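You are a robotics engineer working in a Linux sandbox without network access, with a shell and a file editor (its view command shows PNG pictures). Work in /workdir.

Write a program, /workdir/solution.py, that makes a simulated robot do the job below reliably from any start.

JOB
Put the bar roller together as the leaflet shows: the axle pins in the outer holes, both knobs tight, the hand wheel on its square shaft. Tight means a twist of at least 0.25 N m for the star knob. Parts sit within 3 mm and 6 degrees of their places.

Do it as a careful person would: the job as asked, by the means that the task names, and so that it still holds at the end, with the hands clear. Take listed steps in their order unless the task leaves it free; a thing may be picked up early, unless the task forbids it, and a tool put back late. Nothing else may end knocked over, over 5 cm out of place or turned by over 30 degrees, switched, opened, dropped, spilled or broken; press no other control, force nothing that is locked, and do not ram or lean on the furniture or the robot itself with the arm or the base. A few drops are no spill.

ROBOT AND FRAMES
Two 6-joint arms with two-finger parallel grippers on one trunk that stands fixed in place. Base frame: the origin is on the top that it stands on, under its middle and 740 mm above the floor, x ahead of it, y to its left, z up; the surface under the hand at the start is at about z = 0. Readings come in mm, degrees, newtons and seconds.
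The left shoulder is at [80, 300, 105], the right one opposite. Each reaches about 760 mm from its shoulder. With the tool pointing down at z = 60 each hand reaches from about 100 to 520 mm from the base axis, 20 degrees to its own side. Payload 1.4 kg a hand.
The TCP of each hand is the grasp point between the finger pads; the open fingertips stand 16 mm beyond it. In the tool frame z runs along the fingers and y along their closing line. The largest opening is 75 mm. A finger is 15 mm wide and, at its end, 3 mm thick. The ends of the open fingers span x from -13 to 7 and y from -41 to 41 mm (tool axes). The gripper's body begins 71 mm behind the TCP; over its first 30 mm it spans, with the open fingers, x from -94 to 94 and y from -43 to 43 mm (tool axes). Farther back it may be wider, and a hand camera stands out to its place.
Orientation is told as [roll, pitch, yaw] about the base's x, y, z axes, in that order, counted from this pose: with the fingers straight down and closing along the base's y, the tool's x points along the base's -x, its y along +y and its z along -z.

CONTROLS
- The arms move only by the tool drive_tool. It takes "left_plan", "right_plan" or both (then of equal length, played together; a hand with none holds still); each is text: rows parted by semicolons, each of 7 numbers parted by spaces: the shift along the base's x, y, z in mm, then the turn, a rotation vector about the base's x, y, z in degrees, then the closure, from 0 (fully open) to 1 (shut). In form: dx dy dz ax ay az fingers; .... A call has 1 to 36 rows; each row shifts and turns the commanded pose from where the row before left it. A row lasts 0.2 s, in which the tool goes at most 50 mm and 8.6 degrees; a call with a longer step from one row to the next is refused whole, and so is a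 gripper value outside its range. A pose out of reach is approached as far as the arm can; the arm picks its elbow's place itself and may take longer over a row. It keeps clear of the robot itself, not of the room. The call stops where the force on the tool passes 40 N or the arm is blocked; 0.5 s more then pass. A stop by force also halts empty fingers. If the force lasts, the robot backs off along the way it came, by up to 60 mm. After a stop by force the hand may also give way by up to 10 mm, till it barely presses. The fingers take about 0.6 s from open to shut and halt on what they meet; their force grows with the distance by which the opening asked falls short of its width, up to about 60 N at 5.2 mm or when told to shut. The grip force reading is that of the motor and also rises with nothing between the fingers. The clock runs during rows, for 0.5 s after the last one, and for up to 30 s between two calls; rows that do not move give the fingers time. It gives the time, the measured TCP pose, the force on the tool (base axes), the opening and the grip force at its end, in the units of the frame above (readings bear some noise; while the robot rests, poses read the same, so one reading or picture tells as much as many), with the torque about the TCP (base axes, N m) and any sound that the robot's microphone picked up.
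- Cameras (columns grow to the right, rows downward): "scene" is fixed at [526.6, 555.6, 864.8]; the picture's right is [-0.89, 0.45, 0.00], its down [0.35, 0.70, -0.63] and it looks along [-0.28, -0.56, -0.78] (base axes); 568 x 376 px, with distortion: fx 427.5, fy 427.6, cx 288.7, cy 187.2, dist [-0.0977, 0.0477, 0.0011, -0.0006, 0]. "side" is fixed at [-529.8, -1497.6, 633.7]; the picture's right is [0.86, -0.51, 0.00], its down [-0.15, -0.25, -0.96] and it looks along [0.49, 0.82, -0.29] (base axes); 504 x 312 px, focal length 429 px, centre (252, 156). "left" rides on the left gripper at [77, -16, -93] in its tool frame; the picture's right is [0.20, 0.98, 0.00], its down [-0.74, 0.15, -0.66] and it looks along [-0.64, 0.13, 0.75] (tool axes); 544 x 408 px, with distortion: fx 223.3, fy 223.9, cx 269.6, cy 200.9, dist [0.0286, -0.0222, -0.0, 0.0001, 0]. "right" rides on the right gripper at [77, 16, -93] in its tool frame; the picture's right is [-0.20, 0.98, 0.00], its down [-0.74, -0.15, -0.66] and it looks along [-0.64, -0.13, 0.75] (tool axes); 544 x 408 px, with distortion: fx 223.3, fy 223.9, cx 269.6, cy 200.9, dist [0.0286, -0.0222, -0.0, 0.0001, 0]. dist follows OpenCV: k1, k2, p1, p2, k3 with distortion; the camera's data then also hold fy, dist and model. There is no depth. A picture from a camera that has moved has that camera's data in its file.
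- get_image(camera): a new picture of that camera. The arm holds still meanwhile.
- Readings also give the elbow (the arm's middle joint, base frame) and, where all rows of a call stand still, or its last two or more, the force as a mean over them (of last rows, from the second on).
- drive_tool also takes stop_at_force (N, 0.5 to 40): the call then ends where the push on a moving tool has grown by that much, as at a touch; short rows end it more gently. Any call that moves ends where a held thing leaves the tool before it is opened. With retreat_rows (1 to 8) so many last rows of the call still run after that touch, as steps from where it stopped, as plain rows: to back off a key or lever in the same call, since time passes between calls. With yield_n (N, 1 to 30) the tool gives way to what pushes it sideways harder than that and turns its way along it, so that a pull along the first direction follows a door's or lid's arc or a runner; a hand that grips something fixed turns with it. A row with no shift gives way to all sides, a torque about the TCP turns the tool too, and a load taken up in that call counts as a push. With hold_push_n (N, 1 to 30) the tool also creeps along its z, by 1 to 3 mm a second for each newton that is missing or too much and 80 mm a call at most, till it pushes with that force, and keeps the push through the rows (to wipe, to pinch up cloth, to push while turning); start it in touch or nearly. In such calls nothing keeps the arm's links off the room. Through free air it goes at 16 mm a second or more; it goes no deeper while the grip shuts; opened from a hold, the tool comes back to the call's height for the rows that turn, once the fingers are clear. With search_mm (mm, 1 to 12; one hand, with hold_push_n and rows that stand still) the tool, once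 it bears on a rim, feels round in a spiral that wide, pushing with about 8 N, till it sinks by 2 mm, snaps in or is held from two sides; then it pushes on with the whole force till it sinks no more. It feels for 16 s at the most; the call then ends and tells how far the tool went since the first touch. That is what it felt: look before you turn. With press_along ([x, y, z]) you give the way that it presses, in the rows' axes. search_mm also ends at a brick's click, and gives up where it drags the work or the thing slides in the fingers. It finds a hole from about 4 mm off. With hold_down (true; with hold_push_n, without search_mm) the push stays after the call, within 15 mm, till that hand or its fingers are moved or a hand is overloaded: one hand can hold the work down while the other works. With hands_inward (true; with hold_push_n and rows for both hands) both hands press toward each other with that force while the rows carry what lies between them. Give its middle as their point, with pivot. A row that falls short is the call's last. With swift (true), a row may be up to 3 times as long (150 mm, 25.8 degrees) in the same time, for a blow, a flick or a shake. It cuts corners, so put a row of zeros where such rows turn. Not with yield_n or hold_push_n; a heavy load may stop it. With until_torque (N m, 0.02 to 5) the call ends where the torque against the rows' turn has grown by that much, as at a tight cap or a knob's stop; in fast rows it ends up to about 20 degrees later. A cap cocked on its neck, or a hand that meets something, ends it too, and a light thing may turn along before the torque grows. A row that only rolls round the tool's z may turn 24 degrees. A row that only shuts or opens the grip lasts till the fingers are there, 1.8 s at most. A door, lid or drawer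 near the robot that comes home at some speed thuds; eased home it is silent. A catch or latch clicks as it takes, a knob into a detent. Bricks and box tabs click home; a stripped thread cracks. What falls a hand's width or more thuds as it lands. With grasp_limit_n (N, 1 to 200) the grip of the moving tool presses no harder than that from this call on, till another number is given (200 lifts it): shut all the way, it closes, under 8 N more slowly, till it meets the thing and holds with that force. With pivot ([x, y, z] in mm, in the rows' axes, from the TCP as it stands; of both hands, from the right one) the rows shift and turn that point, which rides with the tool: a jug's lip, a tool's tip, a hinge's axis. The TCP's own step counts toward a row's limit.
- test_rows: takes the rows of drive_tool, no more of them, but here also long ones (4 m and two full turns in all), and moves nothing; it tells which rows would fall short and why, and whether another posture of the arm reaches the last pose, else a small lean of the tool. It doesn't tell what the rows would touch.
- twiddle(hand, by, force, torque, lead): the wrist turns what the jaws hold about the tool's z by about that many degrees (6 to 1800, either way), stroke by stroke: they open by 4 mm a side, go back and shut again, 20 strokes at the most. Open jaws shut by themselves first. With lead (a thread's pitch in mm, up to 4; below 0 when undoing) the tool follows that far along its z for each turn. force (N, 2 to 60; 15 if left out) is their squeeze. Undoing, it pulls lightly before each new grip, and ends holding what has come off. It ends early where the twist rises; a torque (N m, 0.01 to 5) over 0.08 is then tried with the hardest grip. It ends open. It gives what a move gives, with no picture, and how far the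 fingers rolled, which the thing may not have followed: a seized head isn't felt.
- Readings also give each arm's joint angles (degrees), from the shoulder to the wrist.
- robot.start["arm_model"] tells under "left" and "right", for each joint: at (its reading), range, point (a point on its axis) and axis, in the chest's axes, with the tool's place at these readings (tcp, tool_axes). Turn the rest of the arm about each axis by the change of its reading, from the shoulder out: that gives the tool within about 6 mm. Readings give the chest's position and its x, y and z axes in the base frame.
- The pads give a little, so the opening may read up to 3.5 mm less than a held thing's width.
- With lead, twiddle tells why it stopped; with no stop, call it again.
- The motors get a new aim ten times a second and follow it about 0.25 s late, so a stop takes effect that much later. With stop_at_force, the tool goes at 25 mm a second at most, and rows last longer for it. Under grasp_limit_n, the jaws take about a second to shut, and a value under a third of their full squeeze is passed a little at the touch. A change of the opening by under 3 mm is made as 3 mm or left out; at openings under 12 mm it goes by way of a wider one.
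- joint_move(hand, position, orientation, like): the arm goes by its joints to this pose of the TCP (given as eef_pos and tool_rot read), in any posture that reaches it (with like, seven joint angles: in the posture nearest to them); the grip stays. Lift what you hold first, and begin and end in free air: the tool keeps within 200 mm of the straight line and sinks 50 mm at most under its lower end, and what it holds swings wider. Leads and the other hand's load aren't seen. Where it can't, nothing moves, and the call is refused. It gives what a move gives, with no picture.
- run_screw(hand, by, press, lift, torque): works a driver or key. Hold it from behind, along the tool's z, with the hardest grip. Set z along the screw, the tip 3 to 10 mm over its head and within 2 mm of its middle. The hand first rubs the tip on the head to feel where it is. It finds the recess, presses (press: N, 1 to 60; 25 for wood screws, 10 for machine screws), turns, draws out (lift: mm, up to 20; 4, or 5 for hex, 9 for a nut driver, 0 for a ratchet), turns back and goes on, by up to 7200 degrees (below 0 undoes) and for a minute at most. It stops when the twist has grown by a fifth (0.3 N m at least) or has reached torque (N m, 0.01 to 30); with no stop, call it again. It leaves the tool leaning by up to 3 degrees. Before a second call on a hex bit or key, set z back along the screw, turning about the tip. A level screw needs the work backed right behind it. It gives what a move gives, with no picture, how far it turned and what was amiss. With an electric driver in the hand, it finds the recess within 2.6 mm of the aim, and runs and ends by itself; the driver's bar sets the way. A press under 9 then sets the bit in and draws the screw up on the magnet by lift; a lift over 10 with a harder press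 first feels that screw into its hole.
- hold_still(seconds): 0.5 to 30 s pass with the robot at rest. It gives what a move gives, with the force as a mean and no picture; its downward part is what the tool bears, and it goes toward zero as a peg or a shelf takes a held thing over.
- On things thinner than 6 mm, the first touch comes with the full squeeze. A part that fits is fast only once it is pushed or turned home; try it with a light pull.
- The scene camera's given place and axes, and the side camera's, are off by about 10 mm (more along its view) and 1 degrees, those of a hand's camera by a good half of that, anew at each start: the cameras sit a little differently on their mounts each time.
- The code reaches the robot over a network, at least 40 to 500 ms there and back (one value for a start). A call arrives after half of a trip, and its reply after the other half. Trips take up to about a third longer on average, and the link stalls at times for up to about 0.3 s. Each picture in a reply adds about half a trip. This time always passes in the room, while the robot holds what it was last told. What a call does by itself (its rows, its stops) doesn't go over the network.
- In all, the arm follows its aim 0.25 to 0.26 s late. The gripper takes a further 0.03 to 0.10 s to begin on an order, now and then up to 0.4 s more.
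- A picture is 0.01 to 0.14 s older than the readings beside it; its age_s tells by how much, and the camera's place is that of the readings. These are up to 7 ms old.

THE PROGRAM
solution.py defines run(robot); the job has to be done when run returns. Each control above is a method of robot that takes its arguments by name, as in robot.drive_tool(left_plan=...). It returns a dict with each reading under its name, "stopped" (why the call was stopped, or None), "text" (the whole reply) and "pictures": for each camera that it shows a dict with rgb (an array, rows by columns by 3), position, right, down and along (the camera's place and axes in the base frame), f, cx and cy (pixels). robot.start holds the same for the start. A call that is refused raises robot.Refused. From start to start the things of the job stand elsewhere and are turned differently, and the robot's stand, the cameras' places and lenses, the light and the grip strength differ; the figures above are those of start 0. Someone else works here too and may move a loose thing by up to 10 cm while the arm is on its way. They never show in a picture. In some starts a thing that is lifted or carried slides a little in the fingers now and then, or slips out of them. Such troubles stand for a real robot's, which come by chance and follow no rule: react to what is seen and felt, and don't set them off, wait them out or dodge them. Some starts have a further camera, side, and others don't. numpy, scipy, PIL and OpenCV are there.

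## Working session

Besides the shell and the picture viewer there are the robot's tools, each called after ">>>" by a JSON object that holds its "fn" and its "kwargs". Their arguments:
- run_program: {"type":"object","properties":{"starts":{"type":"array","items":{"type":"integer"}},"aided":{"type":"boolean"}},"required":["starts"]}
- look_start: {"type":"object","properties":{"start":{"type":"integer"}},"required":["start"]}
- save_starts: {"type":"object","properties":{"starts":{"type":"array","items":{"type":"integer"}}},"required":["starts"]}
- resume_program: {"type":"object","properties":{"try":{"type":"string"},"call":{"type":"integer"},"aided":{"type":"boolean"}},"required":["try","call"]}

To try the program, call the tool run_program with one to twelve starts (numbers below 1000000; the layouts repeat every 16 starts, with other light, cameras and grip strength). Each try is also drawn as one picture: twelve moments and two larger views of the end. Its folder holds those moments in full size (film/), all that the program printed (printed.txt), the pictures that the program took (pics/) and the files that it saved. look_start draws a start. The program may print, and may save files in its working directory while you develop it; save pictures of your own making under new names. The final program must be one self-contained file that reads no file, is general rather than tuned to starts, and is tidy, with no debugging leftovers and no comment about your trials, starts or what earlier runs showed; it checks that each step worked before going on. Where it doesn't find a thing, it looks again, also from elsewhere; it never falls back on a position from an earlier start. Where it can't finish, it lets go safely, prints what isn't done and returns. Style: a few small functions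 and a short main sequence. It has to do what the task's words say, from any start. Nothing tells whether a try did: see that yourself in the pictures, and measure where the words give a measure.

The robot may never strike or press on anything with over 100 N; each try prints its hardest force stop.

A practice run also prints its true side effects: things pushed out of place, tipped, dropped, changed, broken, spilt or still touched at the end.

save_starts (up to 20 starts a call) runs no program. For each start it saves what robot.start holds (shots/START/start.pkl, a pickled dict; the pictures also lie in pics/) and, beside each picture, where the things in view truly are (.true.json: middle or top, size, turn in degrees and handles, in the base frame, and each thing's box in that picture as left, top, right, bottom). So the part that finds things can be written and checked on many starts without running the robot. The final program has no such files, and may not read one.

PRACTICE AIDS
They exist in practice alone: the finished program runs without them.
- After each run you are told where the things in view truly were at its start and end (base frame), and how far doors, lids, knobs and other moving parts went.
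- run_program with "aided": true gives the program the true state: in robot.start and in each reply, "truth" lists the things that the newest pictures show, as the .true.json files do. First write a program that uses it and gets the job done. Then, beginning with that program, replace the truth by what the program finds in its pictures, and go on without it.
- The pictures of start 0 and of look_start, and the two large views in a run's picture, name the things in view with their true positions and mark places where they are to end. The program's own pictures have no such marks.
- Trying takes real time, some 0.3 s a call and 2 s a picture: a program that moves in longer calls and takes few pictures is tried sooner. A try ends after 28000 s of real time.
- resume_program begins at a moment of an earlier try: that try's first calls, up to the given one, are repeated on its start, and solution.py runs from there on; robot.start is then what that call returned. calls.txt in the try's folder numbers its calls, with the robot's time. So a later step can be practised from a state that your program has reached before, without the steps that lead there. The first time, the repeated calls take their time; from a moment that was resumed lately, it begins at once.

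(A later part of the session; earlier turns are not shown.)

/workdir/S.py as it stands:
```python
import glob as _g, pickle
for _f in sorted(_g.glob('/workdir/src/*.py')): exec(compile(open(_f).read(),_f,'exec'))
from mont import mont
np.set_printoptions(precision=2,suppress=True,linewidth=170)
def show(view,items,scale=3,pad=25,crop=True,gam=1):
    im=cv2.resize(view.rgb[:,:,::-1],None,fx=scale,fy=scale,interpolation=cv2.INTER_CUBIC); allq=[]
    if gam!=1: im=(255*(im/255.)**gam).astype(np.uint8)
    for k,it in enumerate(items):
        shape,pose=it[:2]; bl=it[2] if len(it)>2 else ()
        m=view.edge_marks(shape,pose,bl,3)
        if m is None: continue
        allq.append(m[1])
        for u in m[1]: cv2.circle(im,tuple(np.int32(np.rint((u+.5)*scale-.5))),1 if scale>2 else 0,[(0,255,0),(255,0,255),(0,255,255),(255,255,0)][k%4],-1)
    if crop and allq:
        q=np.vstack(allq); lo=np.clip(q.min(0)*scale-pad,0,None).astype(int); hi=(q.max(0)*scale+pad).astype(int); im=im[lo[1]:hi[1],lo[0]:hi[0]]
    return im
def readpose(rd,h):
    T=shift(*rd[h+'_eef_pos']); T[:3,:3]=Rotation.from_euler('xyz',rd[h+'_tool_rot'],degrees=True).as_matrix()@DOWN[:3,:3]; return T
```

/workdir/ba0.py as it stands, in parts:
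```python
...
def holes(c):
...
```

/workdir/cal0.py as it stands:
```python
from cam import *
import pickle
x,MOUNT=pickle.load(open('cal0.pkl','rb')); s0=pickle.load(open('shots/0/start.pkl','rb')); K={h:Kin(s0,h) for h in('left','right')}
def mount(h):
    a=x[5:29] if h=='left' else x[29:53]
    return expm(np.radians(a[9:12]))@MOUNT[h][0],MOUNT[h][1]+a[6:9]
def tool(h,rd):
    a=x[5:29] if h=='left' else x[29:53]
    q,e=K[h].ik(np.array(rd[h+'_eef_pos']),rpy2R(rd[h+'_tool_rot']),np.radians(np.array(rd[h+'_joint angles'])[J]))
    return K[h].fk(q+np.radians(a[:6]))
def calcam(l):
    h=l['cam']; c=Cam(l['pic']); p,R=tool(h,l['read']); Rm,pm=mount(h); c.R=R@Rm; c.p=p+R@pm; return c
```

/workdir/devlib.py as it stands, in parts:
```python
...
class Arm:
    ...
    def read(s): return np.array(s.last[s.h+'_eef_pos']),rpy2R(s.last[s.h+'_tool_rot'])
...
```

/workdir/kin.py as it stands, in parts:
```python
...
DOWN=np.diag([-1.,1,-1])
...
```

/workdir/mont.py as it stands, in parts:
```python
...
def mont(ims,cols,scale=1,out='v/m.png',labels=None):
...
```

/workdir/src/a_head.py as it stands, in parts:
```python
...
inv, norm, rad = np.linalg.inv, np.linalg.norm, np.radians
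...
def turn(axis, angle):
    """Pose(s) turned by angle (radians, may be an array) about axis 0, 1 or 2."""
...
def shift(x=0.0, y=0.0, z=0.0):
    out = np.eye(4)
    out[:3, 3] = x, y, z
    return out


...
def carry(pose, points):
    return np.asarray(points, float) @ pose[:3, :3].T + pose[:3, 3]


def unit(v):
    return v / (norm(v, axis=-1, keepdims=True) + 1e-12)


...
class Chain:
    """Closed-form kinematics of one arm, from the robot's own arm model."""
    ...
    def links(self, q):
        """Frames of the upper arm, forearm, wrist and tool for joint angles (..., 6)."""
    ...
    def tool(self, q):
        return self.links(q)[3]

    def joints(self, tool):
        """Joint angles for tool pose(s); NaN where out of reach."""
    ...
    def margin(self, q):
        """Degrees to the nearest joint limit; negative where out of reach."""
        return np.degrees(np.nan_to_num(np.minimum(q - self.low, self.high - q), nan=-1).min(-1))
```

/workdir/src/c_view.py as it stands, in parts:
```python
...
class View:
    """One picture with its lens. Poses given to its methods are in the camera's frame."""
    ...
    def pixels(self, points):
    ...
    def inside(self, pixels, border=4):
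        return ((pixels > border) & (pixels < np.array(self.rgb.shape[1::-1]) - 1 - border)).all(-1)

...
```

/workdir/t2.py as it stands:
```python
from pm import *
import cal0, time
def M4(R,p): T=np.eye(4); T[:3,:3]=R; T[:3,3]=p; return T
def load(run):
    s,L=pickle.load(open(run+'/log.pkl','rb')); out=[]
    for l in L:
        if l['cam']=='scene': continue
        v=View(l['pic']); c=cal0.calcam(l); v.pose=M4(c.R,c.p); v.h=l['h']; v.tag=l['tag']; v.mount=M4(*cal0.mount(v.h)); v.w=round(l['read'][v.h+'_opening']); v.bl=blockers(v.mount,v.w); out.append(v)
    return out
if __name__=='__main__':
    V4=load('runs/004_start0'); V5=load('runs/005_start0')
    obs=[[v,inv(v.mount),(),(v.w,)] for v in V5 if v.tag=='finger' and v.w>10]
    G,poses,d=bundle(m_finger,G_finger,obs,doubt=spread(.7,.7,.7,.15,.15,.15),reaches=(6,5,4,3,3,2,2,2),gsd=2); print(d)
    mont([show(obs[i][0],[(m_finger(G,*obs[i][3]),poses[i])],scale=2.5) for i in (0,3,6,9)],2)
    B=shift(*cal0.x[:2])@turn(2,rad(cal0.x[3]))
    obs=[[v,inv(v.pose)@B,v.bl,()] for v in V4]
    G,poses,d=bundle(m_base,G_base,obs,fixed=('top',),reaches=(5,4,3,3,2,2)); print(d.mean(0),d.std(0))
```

View /workdir/start0/pics/000_scene.png

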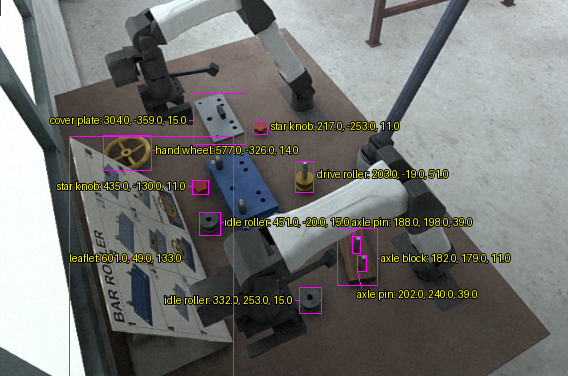

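```bash
cd /workdir; cat mont.py; ls shots/0/pics; cat shots/0/pics/*scene*.true.json | head -120; python -c "
import pickle
s=pickle.load(open('shots/0/start.pkl','rb'))
print(s.keys()); print(s['arm_model']); print(s['text'])"
```

```text
import cv2, numpy as np, sys
def mont(ims,cols,scale=1,out='v/m.png',labels=None):
    ims=[cv2.imread(i) if isinstance(i,str) else i for i in ims]
    if scale!=1: ims=[cv2.resize(i,None,fx=scale,fy=scale,interpolation=cv2.INTER_CUBIC if scale>1 else cv2.INTER_AREA) for i in ims]
    H=max(i.shape[0] for i in ims);W=max(i.shape[1] for i in ims)
    rows=(len(ims)+cols-1)//cols
    o=np.zeros((H*rows,W*cols,3),np.uint8)
    for k,i in enumerate(ims):
        if i.ndim==2: i=cv2.cvtColor(i,cv2.COLOR_GRAY2BGR)
        y,x=k//cols*H,k%cols*W
        o[y:y+i.shape[0],x:x+i.shape[1]]=i
        if labels is not None: cv2.putText(o,str(labels[k]),(x+3,y+14),0,0.5,(0,255,0),1)
    cv2.imwrite(out,o)
000_left.json
000_left.png
000_left.true.json
000_right.json
000_right.png
000_right.true.json
000_scene.json
000_scene.png
000_scene.true.json
000_side.json
000_side.png
000_side.true.json
{"time_s": 0.0, "things": [{"name": "axle pin", "centre": [202.0, 240.0, 39.0], "size": [12.0, 12.0, 68.0], "yaw": -108.0, "tilt": 0, "foot_top_z": [5.0, 73.0], "box": [357, 255, 366, 271]}, {"name": "idle roller", "centre": [332.0, 253.0, 15.0], "size": [44.0, 44.0, 30.0], "yaw": -156.0, "tilt": 0, "foot_top_z": [0.0, 30.0], "box": [299, 287, 321, 313]}, {"name": "axle pin", "centre": [188.0, 198.0, 39.0], "size": [12.0, 12.0, 68.0], "yaw": -108.0, "tilt": 0, "foot_top_z": [5.0, 73.0], "box": [352, 236, 360, 253]}, {"name": "idle roller", "centre": [451.0, -20.0, 15.0], "size": [44.0, 44.0, 30.0], "yaw": -103.0, "tilt": 0, "foot_top_z": [0.0, 30.0], "box": [199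, 212, 220, 235]}, {"name": "drive roller", "centre": [203.0, -19.0, 51.0], "size": [44.0, 44.0, 101.0], "yaw": 80.0, "tilt": 0, "foot_top_z": [0.0, 101.0], "box": [295, 161, 313, 192]}, {"name": "cover plate", "centre": [304.0, -359.0, 15.0], "size": [188.0, 90.0, 30.0], "yaw": -91.0, "tilt": 0, "foot_top_z": [0.0, 30.0], "box": [193, 93, 245, 144]}, {"name": "hand wheel", "centre": [577.0, -326.0, 14.0], "size": [134.0, 134.0, 27.0], "yaw": -169.0, "tilt": 0, "foot_top_z": [0.0, 27.0], "box": [103, 135, 151, 170]}, {"name": "star knob", "centre": [435.0, -130.0, 11.0], "size": [37.0, 35.0, 22.0], "yaw": 54.0, "tilt": 0, "foot_top_z": [0.0, 22.0], "box": [192, 180, 208, 194]}, {"name": "star knob", "centre": [217.0, -253.0, 11.0], "size": [37.0, 35.0, 22.0], "yaw": -2.0, "tilt": 0, "foot_top_z": [0.0, 22.0], "box": [253, 121, 267, 134]}, {"name": "axle block", "centre": [182.0, 179.0, 11.0], "size": [180.0, 60.0, 22.0], "yaw": -108.0, "tilt": 0, "foot_top_z": [0.0, 22.0], "box": [337, 228, 377, 285]}, {"name": "leaflet", "centre": [601.0, 49.0, 133.0], "size": [420.0, 193.0, 265.0], "yaw": -91.0, "tilt": 0, "foot_top_z": [0.0, 265.0], "box": [69, 136, 233, 384]}]}dict_keys(['stopped', 'text', 'time', 'left_eef_pos', 'left_tool_rot', 'left_contact_force', 'left_torque', 'left_opening', 'left_finger_force', 'left_joint angles', 'left_elbow', 'right_eef_pos', 'right_tool_rot', 'right_contact_force', 'right_torque', 'right_opening', 'right_finger_force', 'right_joint angles', 'right_elbow', 'chest position', 'chest axes', 'pictures', 'arm_model'])
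{'left': {'at': [0.44, 25.0, 0.0, 76.16, 79.14, 89.32, 0.68], 'range': [[-148.0, 173.0], [-88.0, 118.0], [0.0, 0.0], [2.0, 175.0], [-88.0, 88.0], [2.0, 178.0], [-118.0, 118.0]], 'point': [[60.0, 300.0, -40.9], [80.0, 299.8, 0.0], [80.0, 299.8, 0.0], [191.5, 299.0, 239.3], [443.5, 297.0, 250.8], [482.6, 296.7, 176.6], [443.0, 296.6, 141.5]], 'axis': [[0.0, 0.0, -1.0], [0.0078, 1.0, 0.0], [0.0, 0.0, 0.0], [0.0078, 1.0, 0.0], [0.0078, 1.0, 0.0], [1.0, -0.0078, -0.0051], [0.0052, 0.0119, 0.9999]], 'slides': [False, False, False, False, False, False, False], 'tcp': [398.3, 294.9, 10.7], 'tool_axes': [[-1.0, -0.004, 0.0053], [-0.0041, 0.9999, -0.0118], [-0.0052, -0.0119, -0.9999]]}, 'right': {'at': [0.48, 26.13, 0.0, 73.57, 81.63, 89.33, 0.64], 'range': [[-148.0, 173.0], [-88.0, 118.0], [0.0, 0.0], [2.0, 175.0], [-88.0, 88.0], [2.0, 178.0], [-118.0, 118.0]], 'point': [[60.0, -300.0, -40.9], [80.0, -299.8, 0.0], [80.0, -299.8, 0.0], [196.3, -298.8, 237.1], [447.9, -296.7, 254.9], [485.6, -296.4, 180.0], [445.3, -296.4, 145.6]], 'axis': [[0.0, 0.0, 1.0], [-0.0084, 1.0, 0.0], [0.0, 0.0, 0.0], [-0.0084, 1.0, 0.0], [-0.0084, 1.0, 0.0], [-0.9997, -0.0084, 0.0232], [-0.0233, 0.0115, -0.9997]], 'slides': [False, False, False, False, False, False, False], 'tcp': [398.3, -294.7, 15.7], 'tool_axes': [[-0.9997, 0.0028, 0.0233], [0.0031, 0.9999, 0.0114], [-0.0233, 0.0115, -0.9997]]}}
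time: 0.0
left_eef_pos: [398.3, 294.6, 115.7]
left_tool_rot: [-0.7, 0.3, 0.2]
left_contact_force: [-0.9, 0.0, 0.3]
left_torque: [0.04, -0.03, 0.02]
left_opening: 75.0
left_finger_force: 0.1
left_joint angles: [0.4, 25.0, 0.0, 76.2, 79.1, 89.3, 0.7]
left_elbow: [192.0, 299.2, 344.0]
right_eef_pos: [398.2, -294.8, 120.9]
right_tool_rot: [0.7, 1.3, -0.2]
right_contact_force: [0.1, 0.0, 0.0]
right_torque: [0.0, -0.03, -0.02]
right_opening: 75.0
right_finger_force: 0.0
right_joint angles: [0.5, 26.1, 0.0, 73.6, 81.6, 89.3, 0.6]
right_elbow: [196.1, -299.0, 341.9]
chest position: [-0.1, -0.2, 105.1]
chest axes: [[1.0, 0.0, 0.0], [0.0, 1.0, 0.0], [0.0, 0.0, 1.0]]
```

```bash
cd /workdir; python -c "
from t2 import *
V5=load('runs/005_start0')
print([(i,v.h,v.tag) for i,v in enumerate(V5)])
sel=[v for v in V5 if v.tag!='finger']
print(len(sel))
mont([v.rgb[:,:,::-1] for v in sel[:12]],3,labels=[v.tag for v in sel[:12]])
"
```

```text
[(0, 'left', 'finger'), (1, 'left', 'finger'), (2, 'left', 'finger'), (3, 'left', 'finger'), (4, 'left', 'finger'), (5, 'left', 'finger'), (6, 'left', 'finger'), (7, 'left', 'idle'), (8, 'left', 'idle'), (9, 'left', 'idle'), (10, 'left', 'idle'), (11, 'left', 'idle'), (12, 'left', 'idle'), (13, 'left', 'idle'), (14, 'left', 'pins'), (15, 'left', 'pins'), (16, 'left', 'pins'), (17, 'left', 'pins'), (18, 'left', 'pins'), (19, 'left', 'pins'), (20, 'left', 'pins'), (21, 'left', 'block'), (22, 'left', 'block'), (23, 'left', 'block'), (24, 'left', 'block'), (25, 'left', 'block'), (26, 'left', 'block'), (27, 'left', 'drive'), (28, 'left', 'drive'), (29, 'left', 'drive'), (30, 'left', 'drive'), (31, 'left', 'drive'), (32, 'left', 'drive'), (33, 'right', 'finger'), (34, 'right', 'finger'), (35, 'right', 'finger'), (36, 'right', 'finger'), (37, 'right', 'finger'),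 (38, 'right', 'finger'), (39, 'right', 'finger'), (40, 'right', 'cover'), (41, 'right', 'cover'), (42, 'right', 'cover'), (43, 'right', 'cover'), (44, 'right', 'cover'), (45, 'right', 'cover'), (46, 'right', 'cover'), (47, 'right', 'knob'), (48, 'right', 'knob'), (49, 'right', 'knob'), (50, 'right', 'knob'), (51, 'right', 'knob'), (52, 'right', 'knob'), (53, 'right', 'knob'), (54, 'right', 'wheel'), (55, 'right', 'wheel'), (56, 'right', 'wheel'), (57, 'right', 'drive'), (58, 'right', 'drive'), (59, 'right', 'drive'), (60, 'right', 'drive'), (61, 'right', 'drive'), (62, 'right', 'drive')]
49
```

View /workdir/v/m.png

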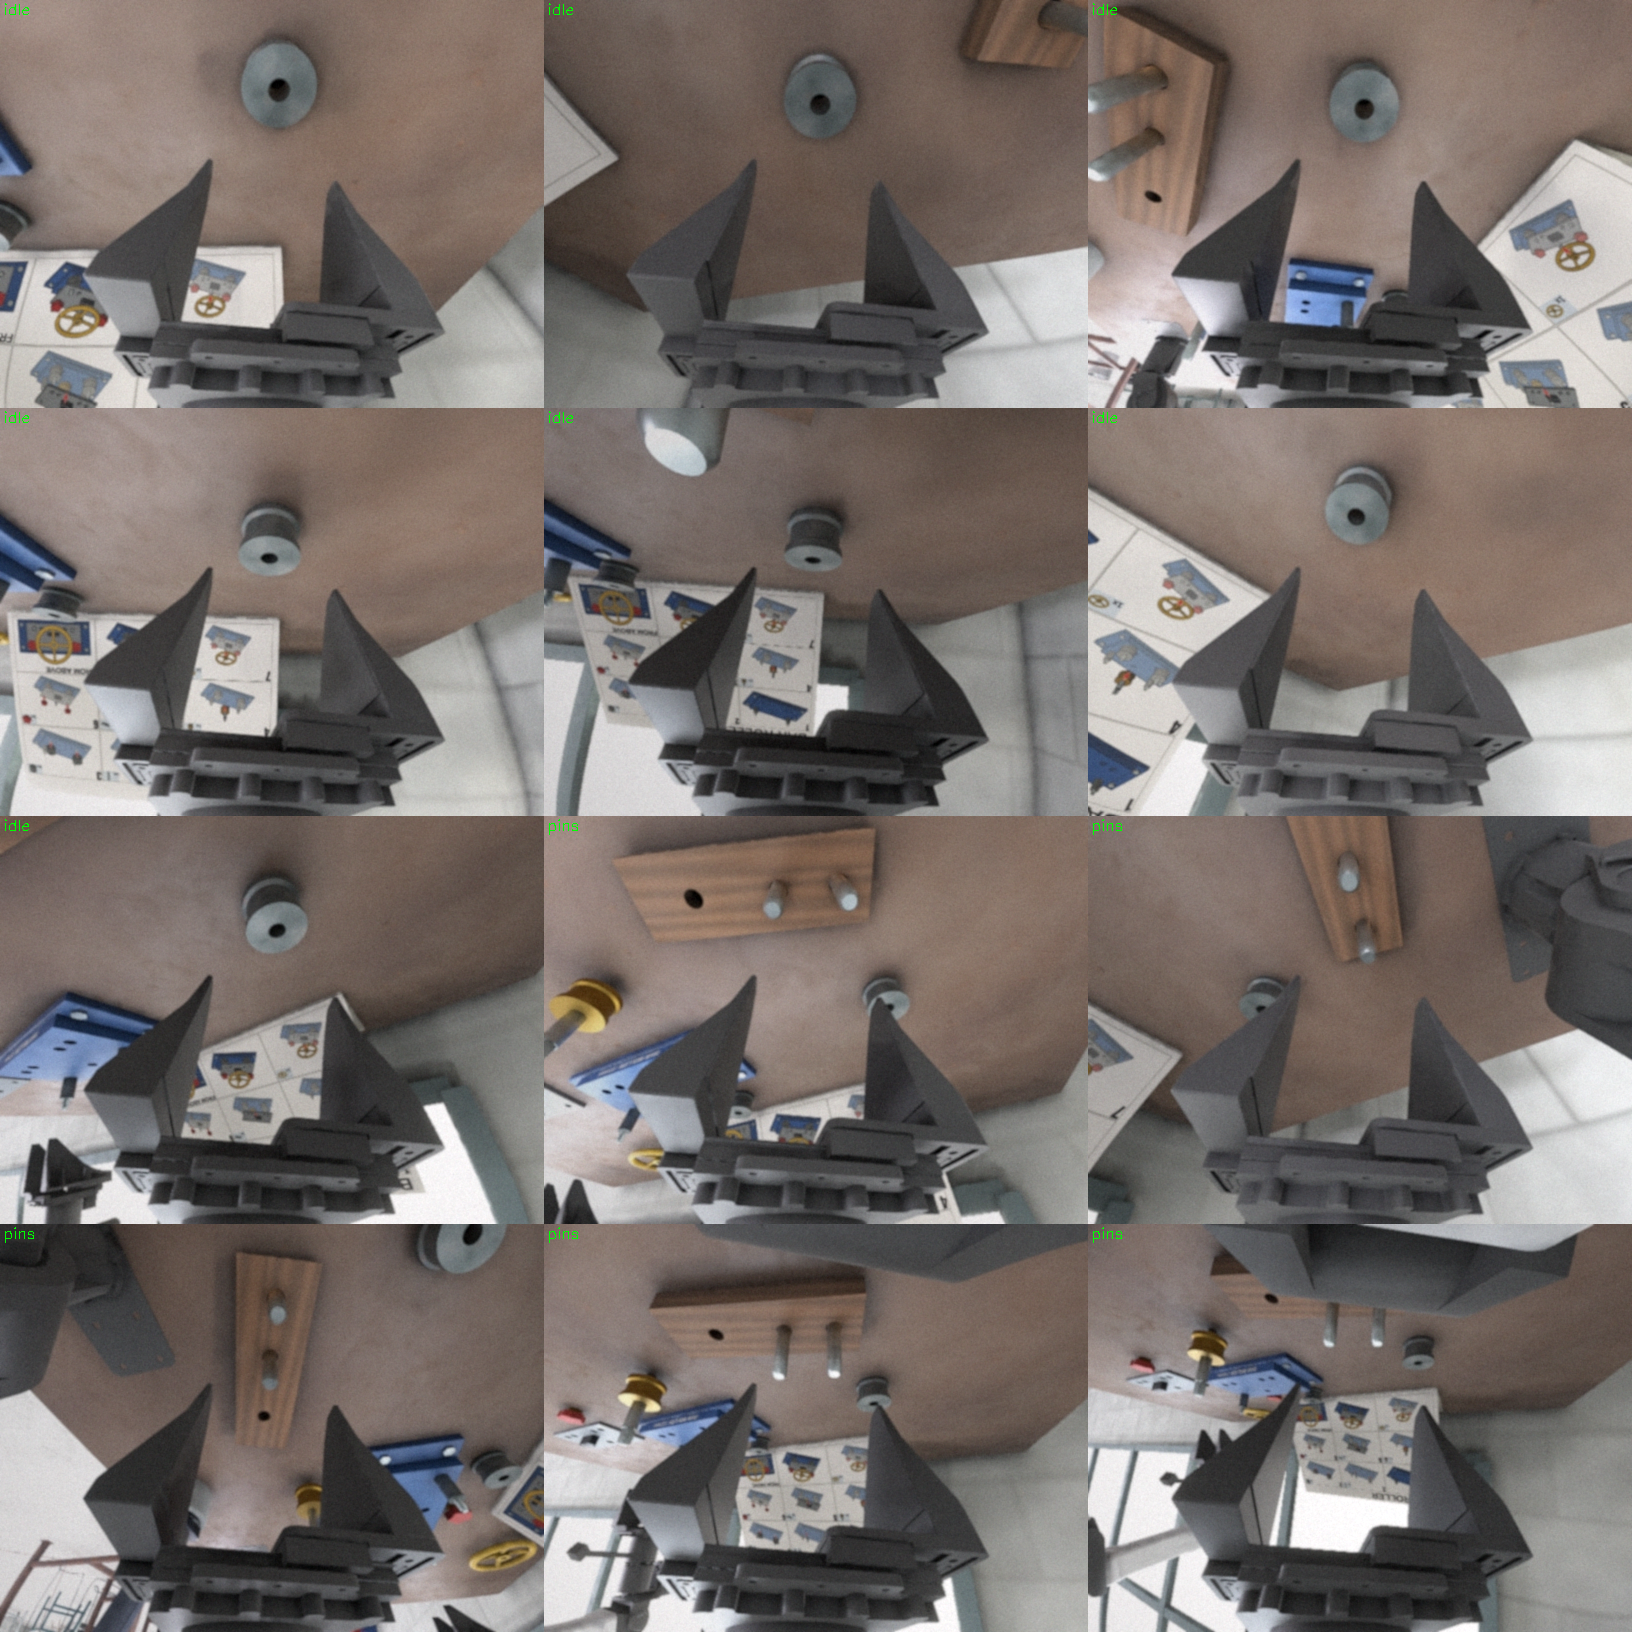

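```bash
cd /workdir; python - <<'E'
import json,glob,pickle,numpy as np
for n in range(16):
    T={}
    for f in glob.glob(f'shots/{n}/pics/*.true.json'):
        for t in json.load(open(f))['things']: T[(t['name'],tuple(t['centre']))]=t
    print(n,' '.join(f"{t['name'].split()[0][:4] if t['name']!='axle block' else 'blk'}({t['centre'][0]:.0f},{t['centre'][1]:.0f}"+(f",{t['yaw']:.0f}°" if t['name'] in('cover plate','axle block','leaflet') else '')+")" for k,t in sorted(T.items()) if t['name']!='axle pin'))
s=pickle.load(open('shots/3/start.pkl','rb'))
print({k:v for k,v in s['pictures']['left'].items() if k!='rgb'}); print(s['left_eef_pos'],s['left_tool_rot'],s['arm_model']['left']['at'],s['chest position'],s['chest axes'])
E
```

```text
0 blk(182,179,-108°) cove(304,-359,-91°) driv(203,-19) hand(577,-326) idle(332,253) idle(451,-20) leaf(601,49,-91°) star(217,-253) star(435,-130)
1 blk(159,82,-100°) cove(93,-488,177°) driv(338,-52) hand(349,-491) idle(325,253) idle(366,-131) leaf(511,-67,-90°) star(44,-167) star(142,-246)
2 blk(272,190,-90°) cove(161,1,82°) driv(173,173) hand(565,-229) idle(358,77) idle(417,189) leaf(563,91,-91°) star(425,-213) star(430,-302)
3 blk(319,109,-108°) cove(422,-366,-92°) driv(205,-28) hand(590,-400) idle(224,-119) idle(450,74) leaf(601,4,-88°) star(191,-230) star(431,-8)
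4 blk(184,92,-96°) cove(266,-465,94°) driv(356,4) hand(506,-495) idle(200,-41) idle(411,219) leaf(527,-94,-87°) star(139,-174) star(374,-210)
5 blk(308,328,-123°) cove(297,-256,131°) driv(263,-54) hand(500,-197) idle(98,119) idle(163,79) leaf(588,231,-93°) star(101,-169) star(233,115)
6 blk(217,179,-92°) cove(267,-340,-61°) driv(104,23) hand(582,-230) idle(243,26) idle(334,254) leaf(607,113,-89°) star(124,-133) star(252,-64)
7 blk(361,273,-97°) cove(276,-391,173°) driv(147,-18) hand(549,-243) idle(207,104) idle(256,195) leaf(544,95,-94°) star(94,-95) star(214,-263)
8 blk(298,105,-108°) cove(219,-442,-6°) driv(382,21) hand(498,-422) idle(73,-119) idle(452,195) leaf(556,-69,-88°) star(144,-330) star(231,-220)
9 blk(145,44,-57°) cove(371,-423,91°) driv(365,-23) hand(582,-401) idle(334,68) idle(446,-222) leaf(606,-60,-90°) star(145,-479) star(160,-345)
10 blk(228,177,-82°) cove(230,-305,-3°) driv(368,140) hand(474,-328) idle(230,-77) idle(464,23) leaf(607,27,-90°) star(116,-17) star(455,-190)
11 blk(220,185,-114°) cove(261,-393,-122°) driv(182,-16) hand(469,-312) idle(343,126) idle(457,-22) leaf(606,40,-90°) star(424,-198) star(467,-105)
12 blk(277,207,-90°) cove(338,-325,88°) driv(222,-72) hand(564,-305) idle(176,175) idle(215,21) leaf(579,52,-98°) star(179,-247) star(438,-313)
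13 blk(179,93,-127°) cove(329,-459,75°) driv(396,7) hand(515,-411) idle(132,-181) idle(332,127) leaf(604,-31,-92°) star(214,-349) star(459,-197)
14 blk(296,202,-80°) cove(311,-363,111°) driv(157,-137) hand(556,-301) idle(109,92) idle(402,92) leaf(600,40,-88°) star(148,-211) star(459,-153)
15 blk(179,82,-124°) cove(217,-495,175°) driv(168,-177) hand(616,-442) idle(345,15) idle(454,205) leaf(611,-39,-89°) star(224,-346) star(471,-292)
{'position': array([321.4, 279.2, 209.2]), 'right': array([-0.2034,  0.979 , -0.0109]), 'down': array([0.7444, 0.1619, 0.6479]), 'along': array([ 0.636 ,  0.1237, -0.7617]), 'f': 223.3, 'cx': 269.6, 'cy': 200.9, 'fy': 223.9, 'dist': array([ 0.0286, -0.0222, -0.    ,  0.0001,  0.    ]), 'model': 'radial', 'age_s': 0.051}
[398.0, 294.3, 116.2] [-0.8, 0.5, 0.0] [0.52, 25.12, 0.0, 75.91, 79.46, 89.24, 0.51] [0.0, -0.1, 104.9] [[1.0, 0.0, 0.0], [0.0, 1.0, 0.0], [0.0, 0.0, 1.0]]
```

```bash
cd /workdir; python - <<'E'
import re
s=open('src/a_head.py').read()
s=s.replace("import cv2\nimport numpy as np\n","from functools import cache, cached_property\nfrom itertools import product\n\nimport cv2\nimport numpy as np\nfrom scipy.linalg import block_diag\n")
open('src/a_head.py','w').write(s)
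E
cat > src/b_shapes.py <<'E'

# ---------------------------------------------------------------- shapes

RED, YELLOW, BLUE, GREY, WOOD, DARK, WHITE = range(7)
ANY, HOLE = 0, 1


def circle(r, z, n=16, at=(0, 0)):
    a = (np.arange(n) + 0.5) * 2 * np.pi / n
    return np.c_[at[0] + r * np.cos(a), at[1] + r * np.sin(a), np.full(n, z)]


class Shape:
    """Convex solids, for occlusion and clearance, and edge samples, for fitting.

    An edge sample holds a point, its tangent, a radius and a kind. With a radius it stands for
    the outline of a round bar, on the side given by the radius' sign.
    """

    def __init__(self):
        self.solids, self.holes, self.edges = [], [], np.zeros((0, 8))

    def solid(self, corners, colour):
        corners = np.array(corners, float)
        planes = np.unique(ConvexHull(corners).equations.round(5), axis=0)
        self.solids.append((corners, planes, colour))
        return self

    def line(self, corners, radius=0, step=3.0):
        corners = np.array(corners, float)
        for a, b in zip(corners, corners[1:]):
            n = max(1, int(norm(b - a) / step + 0.37))
            points = a + (np.arange(n)[:, None] + 0.5) / n * (b - a)
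            for r in {radius, -radius}:
                self.edges = np.r_[self.edges, np.c_[points, np.tile([*unit(b - a), r, ANY], (n, 1))]]
        return self

    def ring(self, r, z, at=(0, 0), radius=0, kind=ANY):
        points = circle(r, z, max(20, int(2.1 * r + 0.37)), at)
        tangents = unit(np.cross(Z, points - [*at, z]))
        for side in {radius, -radius}:
            self.edges = np.r_[self.edges, np.c_[points, tangents, np.tile([side, kind], (len(points), 1))]]
        return self

    def hole(self, r, z, at=(0, 0)):
        self.holes.append((r, z, at))
        return self.ring(r, z, at, kind=HOLE)

    def bar(self, r, z0, z1, colour, at=(0, 0), rims=(0, 1)):
        for k in rims:
            self.ring(r, (z0, z1)[k], at)
        self.line([[*at, z0], [*at, z1]], radius=r, step=2.0)
        return self.solid(np.r_[circle(r, z0, at=at), circle(r, z1, at=at)], colour)

    def box(self, x0, x1, y0, y1, z0, z1, colour, rims=(0, 1), step=4.0):
        outline = [(x0, y0), (x1, y0), (x1, y1), (x0, y1), (x0, y0)]
        for k in rims:
            self.line([(*p, (z0, z1)[k]) for p in outline], step=step)
        for p in outline[:4] if 0 in rims else ():
            self.line([(*p, z0), (*p, z1)], step=step)
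        return self.solid([(*p, z) for p in outline[:4] for z in (z0, z1)], colour)

    @cached_property
    def skin(self):
        """Points all over the surface, at most about 8 mm apart."""
        points = [corners for corners, _, _ in self.solids]
        for corners, _, _ in self.solids:
            for a, b, c in corners[ConvexHull(corners).simplices]:
                n = int(max(norm(b - a), norm(c - a), norm(c - b)) / 7) + 1
                i, j = np.triu_indices(n + 1)
                points.append(a + np.outer(i, b - c) / n + np.outer(j, c - a) / n)
        points = np.concatenate(points)
        return points[np.unique(np.rint(points / 6), axis=0, return_index=True)[1]]

    def hides(self, points, eye, grow):
        """Which points (own frame) lie behind a solid, grown by so much, as seen from eye."""
        hidden = np.zeros(len(points), bool)
        for _, planes, _ in self.solids:
            height = points @ planes[:, :3].T + planes[:, 3] - grow
            climb = (eye - points) @ planes[:, :3].T
            t = -height / np.where(np.abs(climb) < 1e-9, 1e-9, climb)
            enter, leave = np.where(climb < 0, t, 0).max(1), np.where(climb < 0, 1, t).min(1)
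            hidden |= np.maximum(enter, 0) < np.minimum(leave, 1)
        return hidden

    def outline(self, eye):
        """Points, tangents and kinds of the edge samples that are in sight from eye."""
        points, tangents, r, kind = self.edges[:, :3], self.edges[:, 3:6], self.edges[:, 6:7], self.edges[:, 7]
        across = np.cross(tangents, eye - points)
        ratio = np.clip(np.abs(r) / (norm(across, axis=1, keepdims=True) + 1e-9), 0, 1)
        points = points + r * np.sqrt(1 - ratio ** 2) * unit(across) \
            + np.abs(r) * ratio * unit(np.cross(across, tangents))
        seen = ~self.hides(points, eye, -0.25)
        return points[seen], tangents[seen], kind[seen]


PIN_HOLES, DRIVE_HOLE, STUDS = [(0, 66), (0, -66)], (52, 0), [(56, 76), (56, -76)]
DECK, POST_TOP, STUD_TOP = 26.5, 58.5, 74.2


def base_shape():
    shape = Shape().box(-26, 78.2, -96, 96, 9.7, DECK, BLUE, rims=(1,)).box(-30, 82, -125, 125, 0, 9.7, BLUE)
    for at in (*PIN_HOLES, (0, 40), (0, -40), DRIVE_HOLE):
        shape.hole(6.25, DECK, at)
    for at in STUDS:
        shape.bar(8.9, DECK, POST_TOP, GREY, at).bar(4, POST_TOP, STUD_TOP - 1, GREY, at, rims=())
        shape.ring(2.9, STUD_TOP, at)
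    return shape


def pin_shape():
    return Shape().bar(6, 1.5, 66.5, GREY, rims=()).ring(4.3, 68).ring(4.3, 0)


def spool(shape, z, colour):
    shape.bar(22, z, z + 6, colour, rims=(0,)).bar(19, z + 6, z + 24, colour, rims=())
    return shape.bar(22, z + 24, z + 30, colour, rims=(1,))


def drive_shape():
    shape = spool(Shape().bar(6, 0, 14.5, GREY, rims=(0,)), 14.5, YELLOW)
    return shape.bar(7.5, 44.5, 81, GREY).box(-5, 5, -5, 5, 81, 101, GREY, step=1.5)


def cover_shape():
    shape = Shape().box(-18, 72, -94, 94, 0, 6, GREY, rims=(1,)).box(8.5, 21.5, -20, 20, 6, 30, DARK, step=2.5)
    for at in (*PIN_HOLES, (0, 40), (0, -40)):
        shape.hole(6.75, 6, at)
    return shape.hole(8.25, 6, DRIVE_HOLE).hole(4.6, 6, STUDS[0]).hole(4.6, 6, STUDS[1])


def knob_shape():
    a = rad(np.arange(-24, 337, 6))
    star = (16.9 + 2.1 * np.cos(5 * a))[:, None] * np.c_[np.cos(a), np.sin(a), 0 * a]
    shape = Shape().bar(10, 0, 10, RED, rims=(0,)).line(star + 22 * Z).line(star + 10 * Z)
    for k in range(0, 60, 12):
        shape.solid([p + z * Z for p in (*star[k:k + 9], 0 * Z) for z in (10, 22)], RED)
    return shape.solid(np.r_[circle(14.8, 10), circle(14.8, 22)], RED)


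def wheel_shape():
    shape = Shape().ring(60, 20, radius=6.5).bar(13, 0, 25, YELLOW)
    shape.line(circle(5.4 * 2 ** 0.5, 25, 4)[[0, 1, 2, 3, 0]], step=1.5)
    section = circle(1, 0, 8)[:, [0, 2, 1]]
    for k in range(4):
        spoke = turn(2, k * np.pi / 2)
        shape.line(carry(spoke, [(0, 14, 20), (0, 52, 20)]), radius=3.7, step=2)
        shape.solid(carry(spoke, np.r_[3.7 * section + [0, 10, 20], 3.7 * section + [0, 60, 20]]), YELLOW)
    for k in range(16):
        ends = [carry(turn(2, (k + j) * np.pi / 8), 6.5 * section + [60, 0, 20]) for j in (0, 1)]
        shape.solid(np.concatenate(ends), YELLOW)
    return shape


def leaflet_shape():
    sheet = [(0, -210, 1), (0, 210, 1), (134, 210, 265), (134, -210, 265)]
    return Shape().line(sheet + sheet[:1], step=8).solid(sheet + [(134, 210, 0), (134, -210, 0)], WHITE)


@cache
def gripper_shape(opening):
    """The gripper in the tool frame."""
    profile = [(14.7, -5.5, 2.45), (7, -12.3, 4.05), (-1, -19, 5.5), (-10, -25, 6.8),
               (-25, -35.4, 12.6), (-42, -49, 19.8), (-58, -100, 28)]
    shape = Shape().box(-100, 10, -45, 45, -90, -58, DARK, rims=()).box(74, 98, -28, 28, -122, -94, DARK, rims=())
    shape.box(0, 74, -20, 20, -126, -110, DARK, rims=())
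    for side in (1, -1):
        inner = side * opening / 2
        levels = [[(5.75, inner + side * thick, z), (far, inner, z), (5.75, inner, z), (far, inner + side * 2, z)]
                  for z, far, thick in profile]
        shape.line([level[0] for level in levels[:6]], step=1.5).line([level[1] for level in levels[:5]], step=1.5)
        shape.line([levels[0][k] for k in (1, 2, 0)], step=0.7)
        for low, high in zip(levels, levels[1:]):
            shape.solid(low + high, DARK)
    return shape


SHAPES = {"base": base_shape(), "leaflet": leaflet_shape(), "pin": pin_shape(), "cover": cover_shape(),
          "block": Shape().box(-90, 90, -30, 30, 0, 22, WOOD, rims=(1,)).hole(7, 22, (45, 0)),
          "idle roller": spool(Shape(), 0, GREY).hole(6.3, 30), "drive roller": drive_shape(),
          "knob": knob_shape(), "wheel": wheel_shape()}

E
python - <<'E'
import sys; sys.path.insert(0,'/workdir')
import os; os.chdir('/workdir')
from t2 import *
print({k:(len(s.skin),len(s.edges)) for k,s in SHAPES.items()},len(gripper_shape(75).skin))
V5=load('runs/005_start0')
ims=[]
for v in (V5[8],V5[3],V5[41],V5[36]):
    im=v.rgb[:,:,::-1].copy(); G=gripper_shape(v.w)
    for c,_,_ in G.solids[:1]+G.solids[3:]:
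        p=carry(inv(v.mount),c); px=v.pixels(p[p[:,2]>5]); cv2.polylines(im,[cv2.convexHull(np.int32(px))],True,(0,255,0))
    ims.append(im)
mont(ims,2)
E
```

```text
{'base': (2594, 828), 'leaflet': (9122, 178), 'pin': (90, 104), 'cover': (1082, 398), 'block': (867, 140), 'idle roller': (292, 142), 'drive roller': (383, 340), 'knob': (143, 151), 'wheel': (738, 510)} 1884
```

View /workdir/v/m.png

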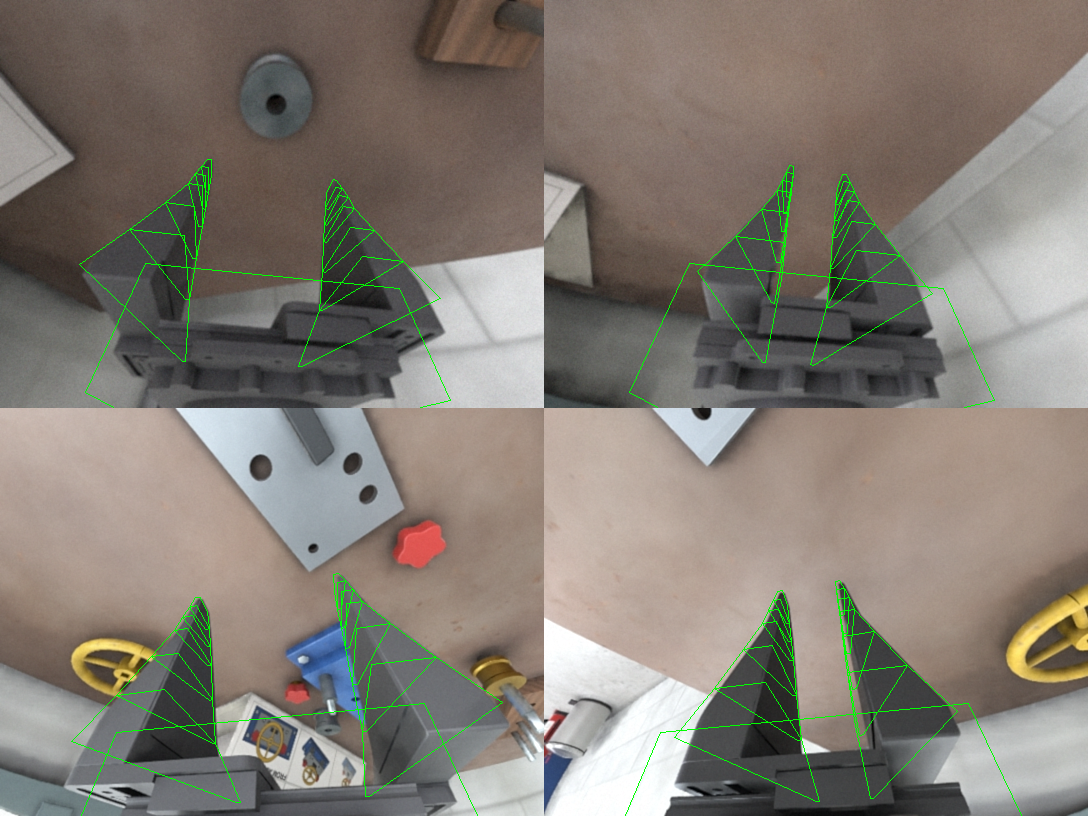

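```bash
cd /workdir; cat t5.py; python - <<'E'
import os; os.chdir('/workdir')
import sys; sys.path.insert(0,'.')
from t2 import *
s,L=pickle.load(open('runs/006_start0/log.pkl','rb'))
print([(l['cam'],l['tag'],l['h']) for l in L])
ims=[]
for l in L:
    if l['cam']=='scene': continue
    v=View(l['pic']); c=cal0.calcam(l); v.pose=M4(c.R,c.p); o='left' if l['cam']=='right' else 'right'
    p,R=cal0.tool(o,l['read']); T=M4(R,p); im=cv2.resize(v.rgb[:,:,::-1],None,fx=2,fy=2,interpolation=cv2.INTER_CUBIC); G=gripper_shape(round(l['read'][o+'_opening']))
    allp=[]
    for c,_,_ in G.solids:
        p=carry(inv(v.pose)@T,c); px=v.pixels(p)*2+.5; allp.append(px); cv2.polylines(im,[cv2.convexHull(np.int32(px))],True,(0,255,0))
    q=np.vstack(allp); lo=np.clip(q.min(0)-30,0,None).astype(int); hi=(q.max(0)+30).astype(int); ims.append(im[lo[1]:hi[1],lo[0]:hi[0]])
mont(ims[:6],3)
E
```

```text
from S import *
ims=[]
for i in (0,1,2,5,7,9,10,15):
    s=pickle.load(open(f'shots/{i}/start.pkl','rb')); v=View(s['pictures']['scene'])
    xs=np.arange(900,-250,-4.); ys=np.arange(800,-1000,-4.); Xg=np.stack([*np.meshgrid(xs,ys,indexing='ij'),np.zeros((len(xs),len(ys)))],-1)
    uv=v.pixels(carry(inv(v.pose),Xg)).astype(np.float32); im=cv2.remap(v.rgb,uv,None,cv2.INTER_LINEAR)[:,:,::-1]; im=(255*(im/255.)**.7).astype(np.uint8).copy()
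    for x in range(-200,900,100):
        for y in range(-900,800,100): cv2.circle(im,(int((800-y)/4),int((900-x)/4)),3 if x==y==0 else 1,(0,0,255),-1)
    ims.append(im)
mont(ims,4,labels=(0,1,2,5,7,9,10,15))
# mast
def ray(i,uv):
    v=View(pickle.load(open(f'shots/{i}/start.pkl','rb'))['pictures']['scene']); g=v.ground([uv],-500)[0]; o=v.pose[:3,3]; d=g-o; return o+d*(-o[1]/d[1])
print(ray(7,(763-568,995-752)),ray(7,(668-568,835-752)),ray(12,(748-568,605-376)),ray(12,(628-568,465-376)),ray(12,(638-568,425-376)),ray(6,(150,890-752)))
[('right', 'other', 'right'), ('right', 'other', 'right'), ('right', 'other', 'right'), ('right', 'other', 'right'), ('right', 'other', 'right'), ('scene', '', 'left')]
```

View /workdir/v/m.png

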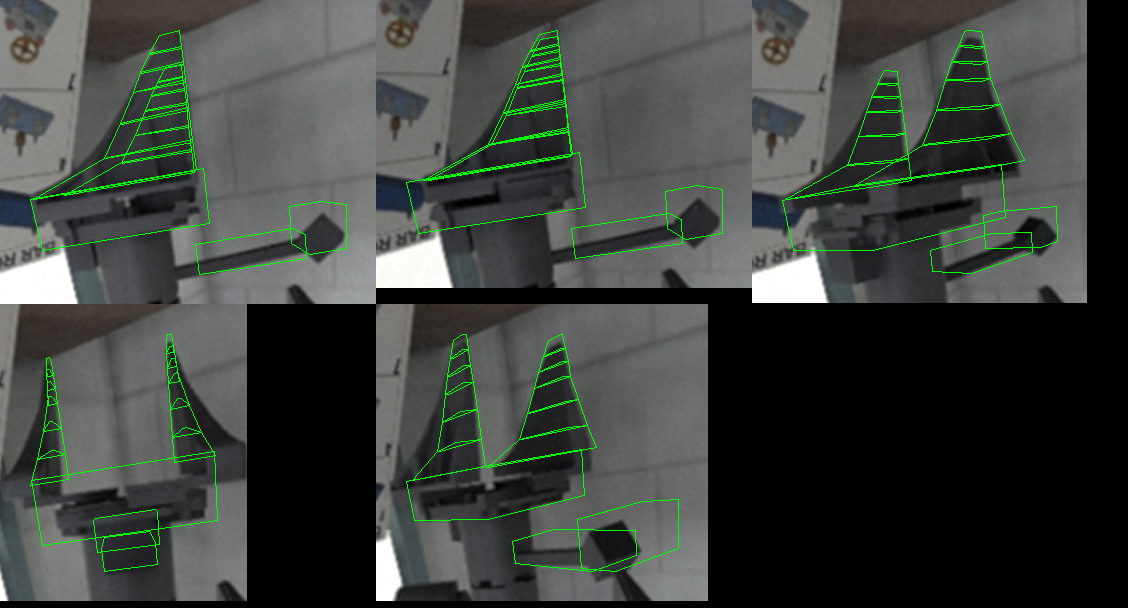

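```bash
cd /workdir; python - <<'E'
s=open('src/b_shapes.py').read()
a=s.index('    profile = [(14.7'); b=s.index('        shape.line([level[0]')
s=s[:a]+'''    profile = [(14.7, -5.5, 2.45, 2), (7, -12.3, 4.05, 2), (-1, -19, 5.5, 2), (-10, -25, 6.8, 3),
               (-25, -35.4, 12.6, 8), (-42, -52, 19.8, 18), (-58, -100, 29, 38), (-72, -100, 29, 38)]
    shape = Shape().box(-96, 8, -45, 45, -92, -66, DARK, rims=()).box(70, 102, -30, 30, -124, -92, DARK, rims=())
    shape.box(0, 70, -20, 20, -128, -110, DARK, rims=())
    for side in (1, -1):
        inner = side * opening / 2
        levels = [[(5.75, inner + side * thick, z), (far, inner, z), (5.75, inner, z), (far, inner + side * flare, z)]
                  for z, far, thick, flare in profile]
'''+s[b:]
open('src/b_shapes.py','w').write(s)
E
cat > cov.py <<'E'
from S import *
s=pickle.load(open('shots/0/start.pkl','rb'))
h='left'; C=Chain(s,h); v=View(s['pictures'][h]); q0=rad(s['arm_model'][h]['at'])[[0,1,3,4,5,6]]
M=inv(C.tool(q0))@v.pose; print(M)
G=gripper_shape(75); mask=np.zeros((408,544),np.uint8)
for c,_,_ in G.solids[:1]+G.solids[3:]:
    p=carry(inv(M),c); px=v.pixels(p[p[:,2]>5]); cv2.fillConvexPoly(mask,cv2.convexHull(np.int32(px)),1)
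mask[340:]=1; mask=cv2.dilate(mask,np.ones((21,21)))
xs,ys=np.arange(20,680,20.),np.arange(-140,560,20.)
P=np.stack([*np.meshgrid(xs,ys,indexing='ij'),np.full((len(xs),len(ys)),15.)],-1).reshape(-1,3)
def qual(q):
    cam=C.tool(q)@M; p=carry(inv(cam),P); px=v.pixels(p); ok=v.inside(px,12)&(p[:,2]>50)&(np.abs(p[:,0]/p[:,2])<1.3)&(np.abs(p[:,1]/p[:,2])<1)
    i=np.int32(np.clip(px,0,[543,407])); ok&=mask[i[:,1],i[:,0]]==0
    d=norm(P-cam[:3,3],axis=1); cos=(cam[2,3]-15)/d
    # own arm occlusion
    up,fore,wr,tool=C.links(q)
    for c,r in [(carry(up,[0,0,z]),45) for z in (-60,0,60,120,180,240)]+[(carry(fore,[0,0,z]),40) for z in (0,60,120,180)]:
        u=unit(P-cam[:3,3]); t=(c-cam[:3,3])@u.T; ok&=~((t>0)&(t<d)&(norm(cam[:3,3]+t[:,None]*u-c,axis=1)<r))
    return ok*np.clip(223/p[:,2].clip(50)*np.sqrt(cos)/0.6,0,1)*(cos>0.55)
if __name__=='__main__':
    cand=[]
    for az,r,z,t,roll in product(range(-75,31,15),(180,240,300,360,420),(170,230,290),(0,10,20,30),(-90,-45,0,45,90)):
        T=shift(60,300)@turn(2,rad(az))@shift(r,0,z)@turn(1,rad(-t))@turn(2,rad(roll))@DOWN; q=C.joints(T)
        if C.margin(q)<5: continue
        pts=carry(T,G.skin)
        if (pts[:,0]>370+0.5*pts[:,2]-20).any() or pts[:,1].max()>470 or pts[:,1].min()<-60 or (np.hypot(pts[:,0],pts[:,1])<110).any(): continue
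        up=C.links(q)[0]; loc=carry(inv(up),pts)
        if (np.hypot(loc[:,0],loc[:,1])<80).any(): continue
        cand.append(((az,r,z,t,roll),q,qual(q)))
    print(len(cand)); got=qual(q0)*0; W=np.where(P[:,1]<-30,.4,1)*(np.hypot(P[:,0]-60,P[:,1]-300)>90)
    Q=np.array([c[2] for c in cand]); f=lambda g:((1-np.exp(-1.3*g))*W).sum(-1)/W.sum()
    for n in (5,6,7):
        sel=[]
        for k in range(n): sel.append(np.argmax(f(Q[sel].sum(0)+Q)))
        for it in range(3):
            for k in range(n): rest=sel[:k]+sel[k+1:]; sel[k]=np.argmax(f(Q[rest].sum(0)+Q))
        print(n,f(Q[sel].sum(0)))
        for k in sorted(sel): print(cand[k][0],np.degrees(cand[k][1]).round())
        if n==6:
            g=Q[sel].sum(0).reshape(len(xs),len(ys))
            for row in g[::-2]: print(''.join(str(min(9,int(2*x+.5))) for x in row[::-1]))
E
python cov.py
```

```text
[[  0.2   -0.74  -0.64  76.95]
 [  0.98   0.15   0.13 -16.01]
 [ -0.    -0.66   0.75 -91.93]
 [  0.     0.     0.     1.  ]]
473
5 0.8400474250378426
(-45, 240, 230, 20, -90) [ 59. -19.  99.  81.  95. -77.]
(-30, 300, 290, 30, -90) [ 41. -11.  82.  79.  96. -80.]
(-30, 300, 290, 30, 90) [ 19. -11.  82.  79.  84.  80.]
(0, 300, 230, 20, 45) [-7. -1. 82. 79. 88. 39.]
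(0, 300, 290, 30, 90) [-11. -11.  82.  79.  84.  80.]
6 0.8846642632737176
(-45, 240, 230, 20, -90) [ 59. -19.  99.  81.  95. -77.]
(-45, 240, 230, 20, -45) [ 53. -13.  92.  81.  93. -37.]
(-30, 240, 230, 20, 90) [ 16. -19.  99.  81.  85.  77.]
(-30, 300, 290, 30, 90) [ 19. -11.  82.  79.  84.  80.]
(0, 300, 230, 20, 45) [-7. -1. 82. 79. 88. 39.]
(0, 300, 230, 20, 90) [-10.  -7.  90.  77.  87.  80.]
11113342333444443344444533331110000
01333444434455344444555333333220000
22224445445555534777755553333322000
22222455665555533777555555554222110
44455566666775553575555555553332211
11345666677777775356666668653333311
23335555555677774446666688643333331
44455555566666666446666886443333332
33344555666668666446688866443333333
32222222446666666644888864444333333
22222226666446666666888644444333333
22224466686666666886886644444321111
01223456666666666666686444444321111
22255566666666644444444422244333311
33553444420000024444444422224333333
23334422200000002222224422222233333
33322220000000000222222222222222333
7 0.9120923412071174
(-45, 240, 230, 20, -90) [ 59. -19.  99.  81.  95. -77.]
(-45, 240, 230, 20, -45) [ 53. -13.  92.  81.  93. -37.]
(-30, 300, 290, 30, 90) [ 19. -11.  82.  79.  84.  80.]
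(-30, 360, 230, 20, -90) [ 38.   5.  78.  77.  93. -82.]
(-15, 240, 230, 20, 90) [  1. -19.  99.  81.  85.  77.]
(0, 300, 230, 20, 45) [-7. -1. 82. 79. 88. 39.]
(0, 300, 290, 30, 90) [-11. -11.  82.  79.  84.  80.]
```

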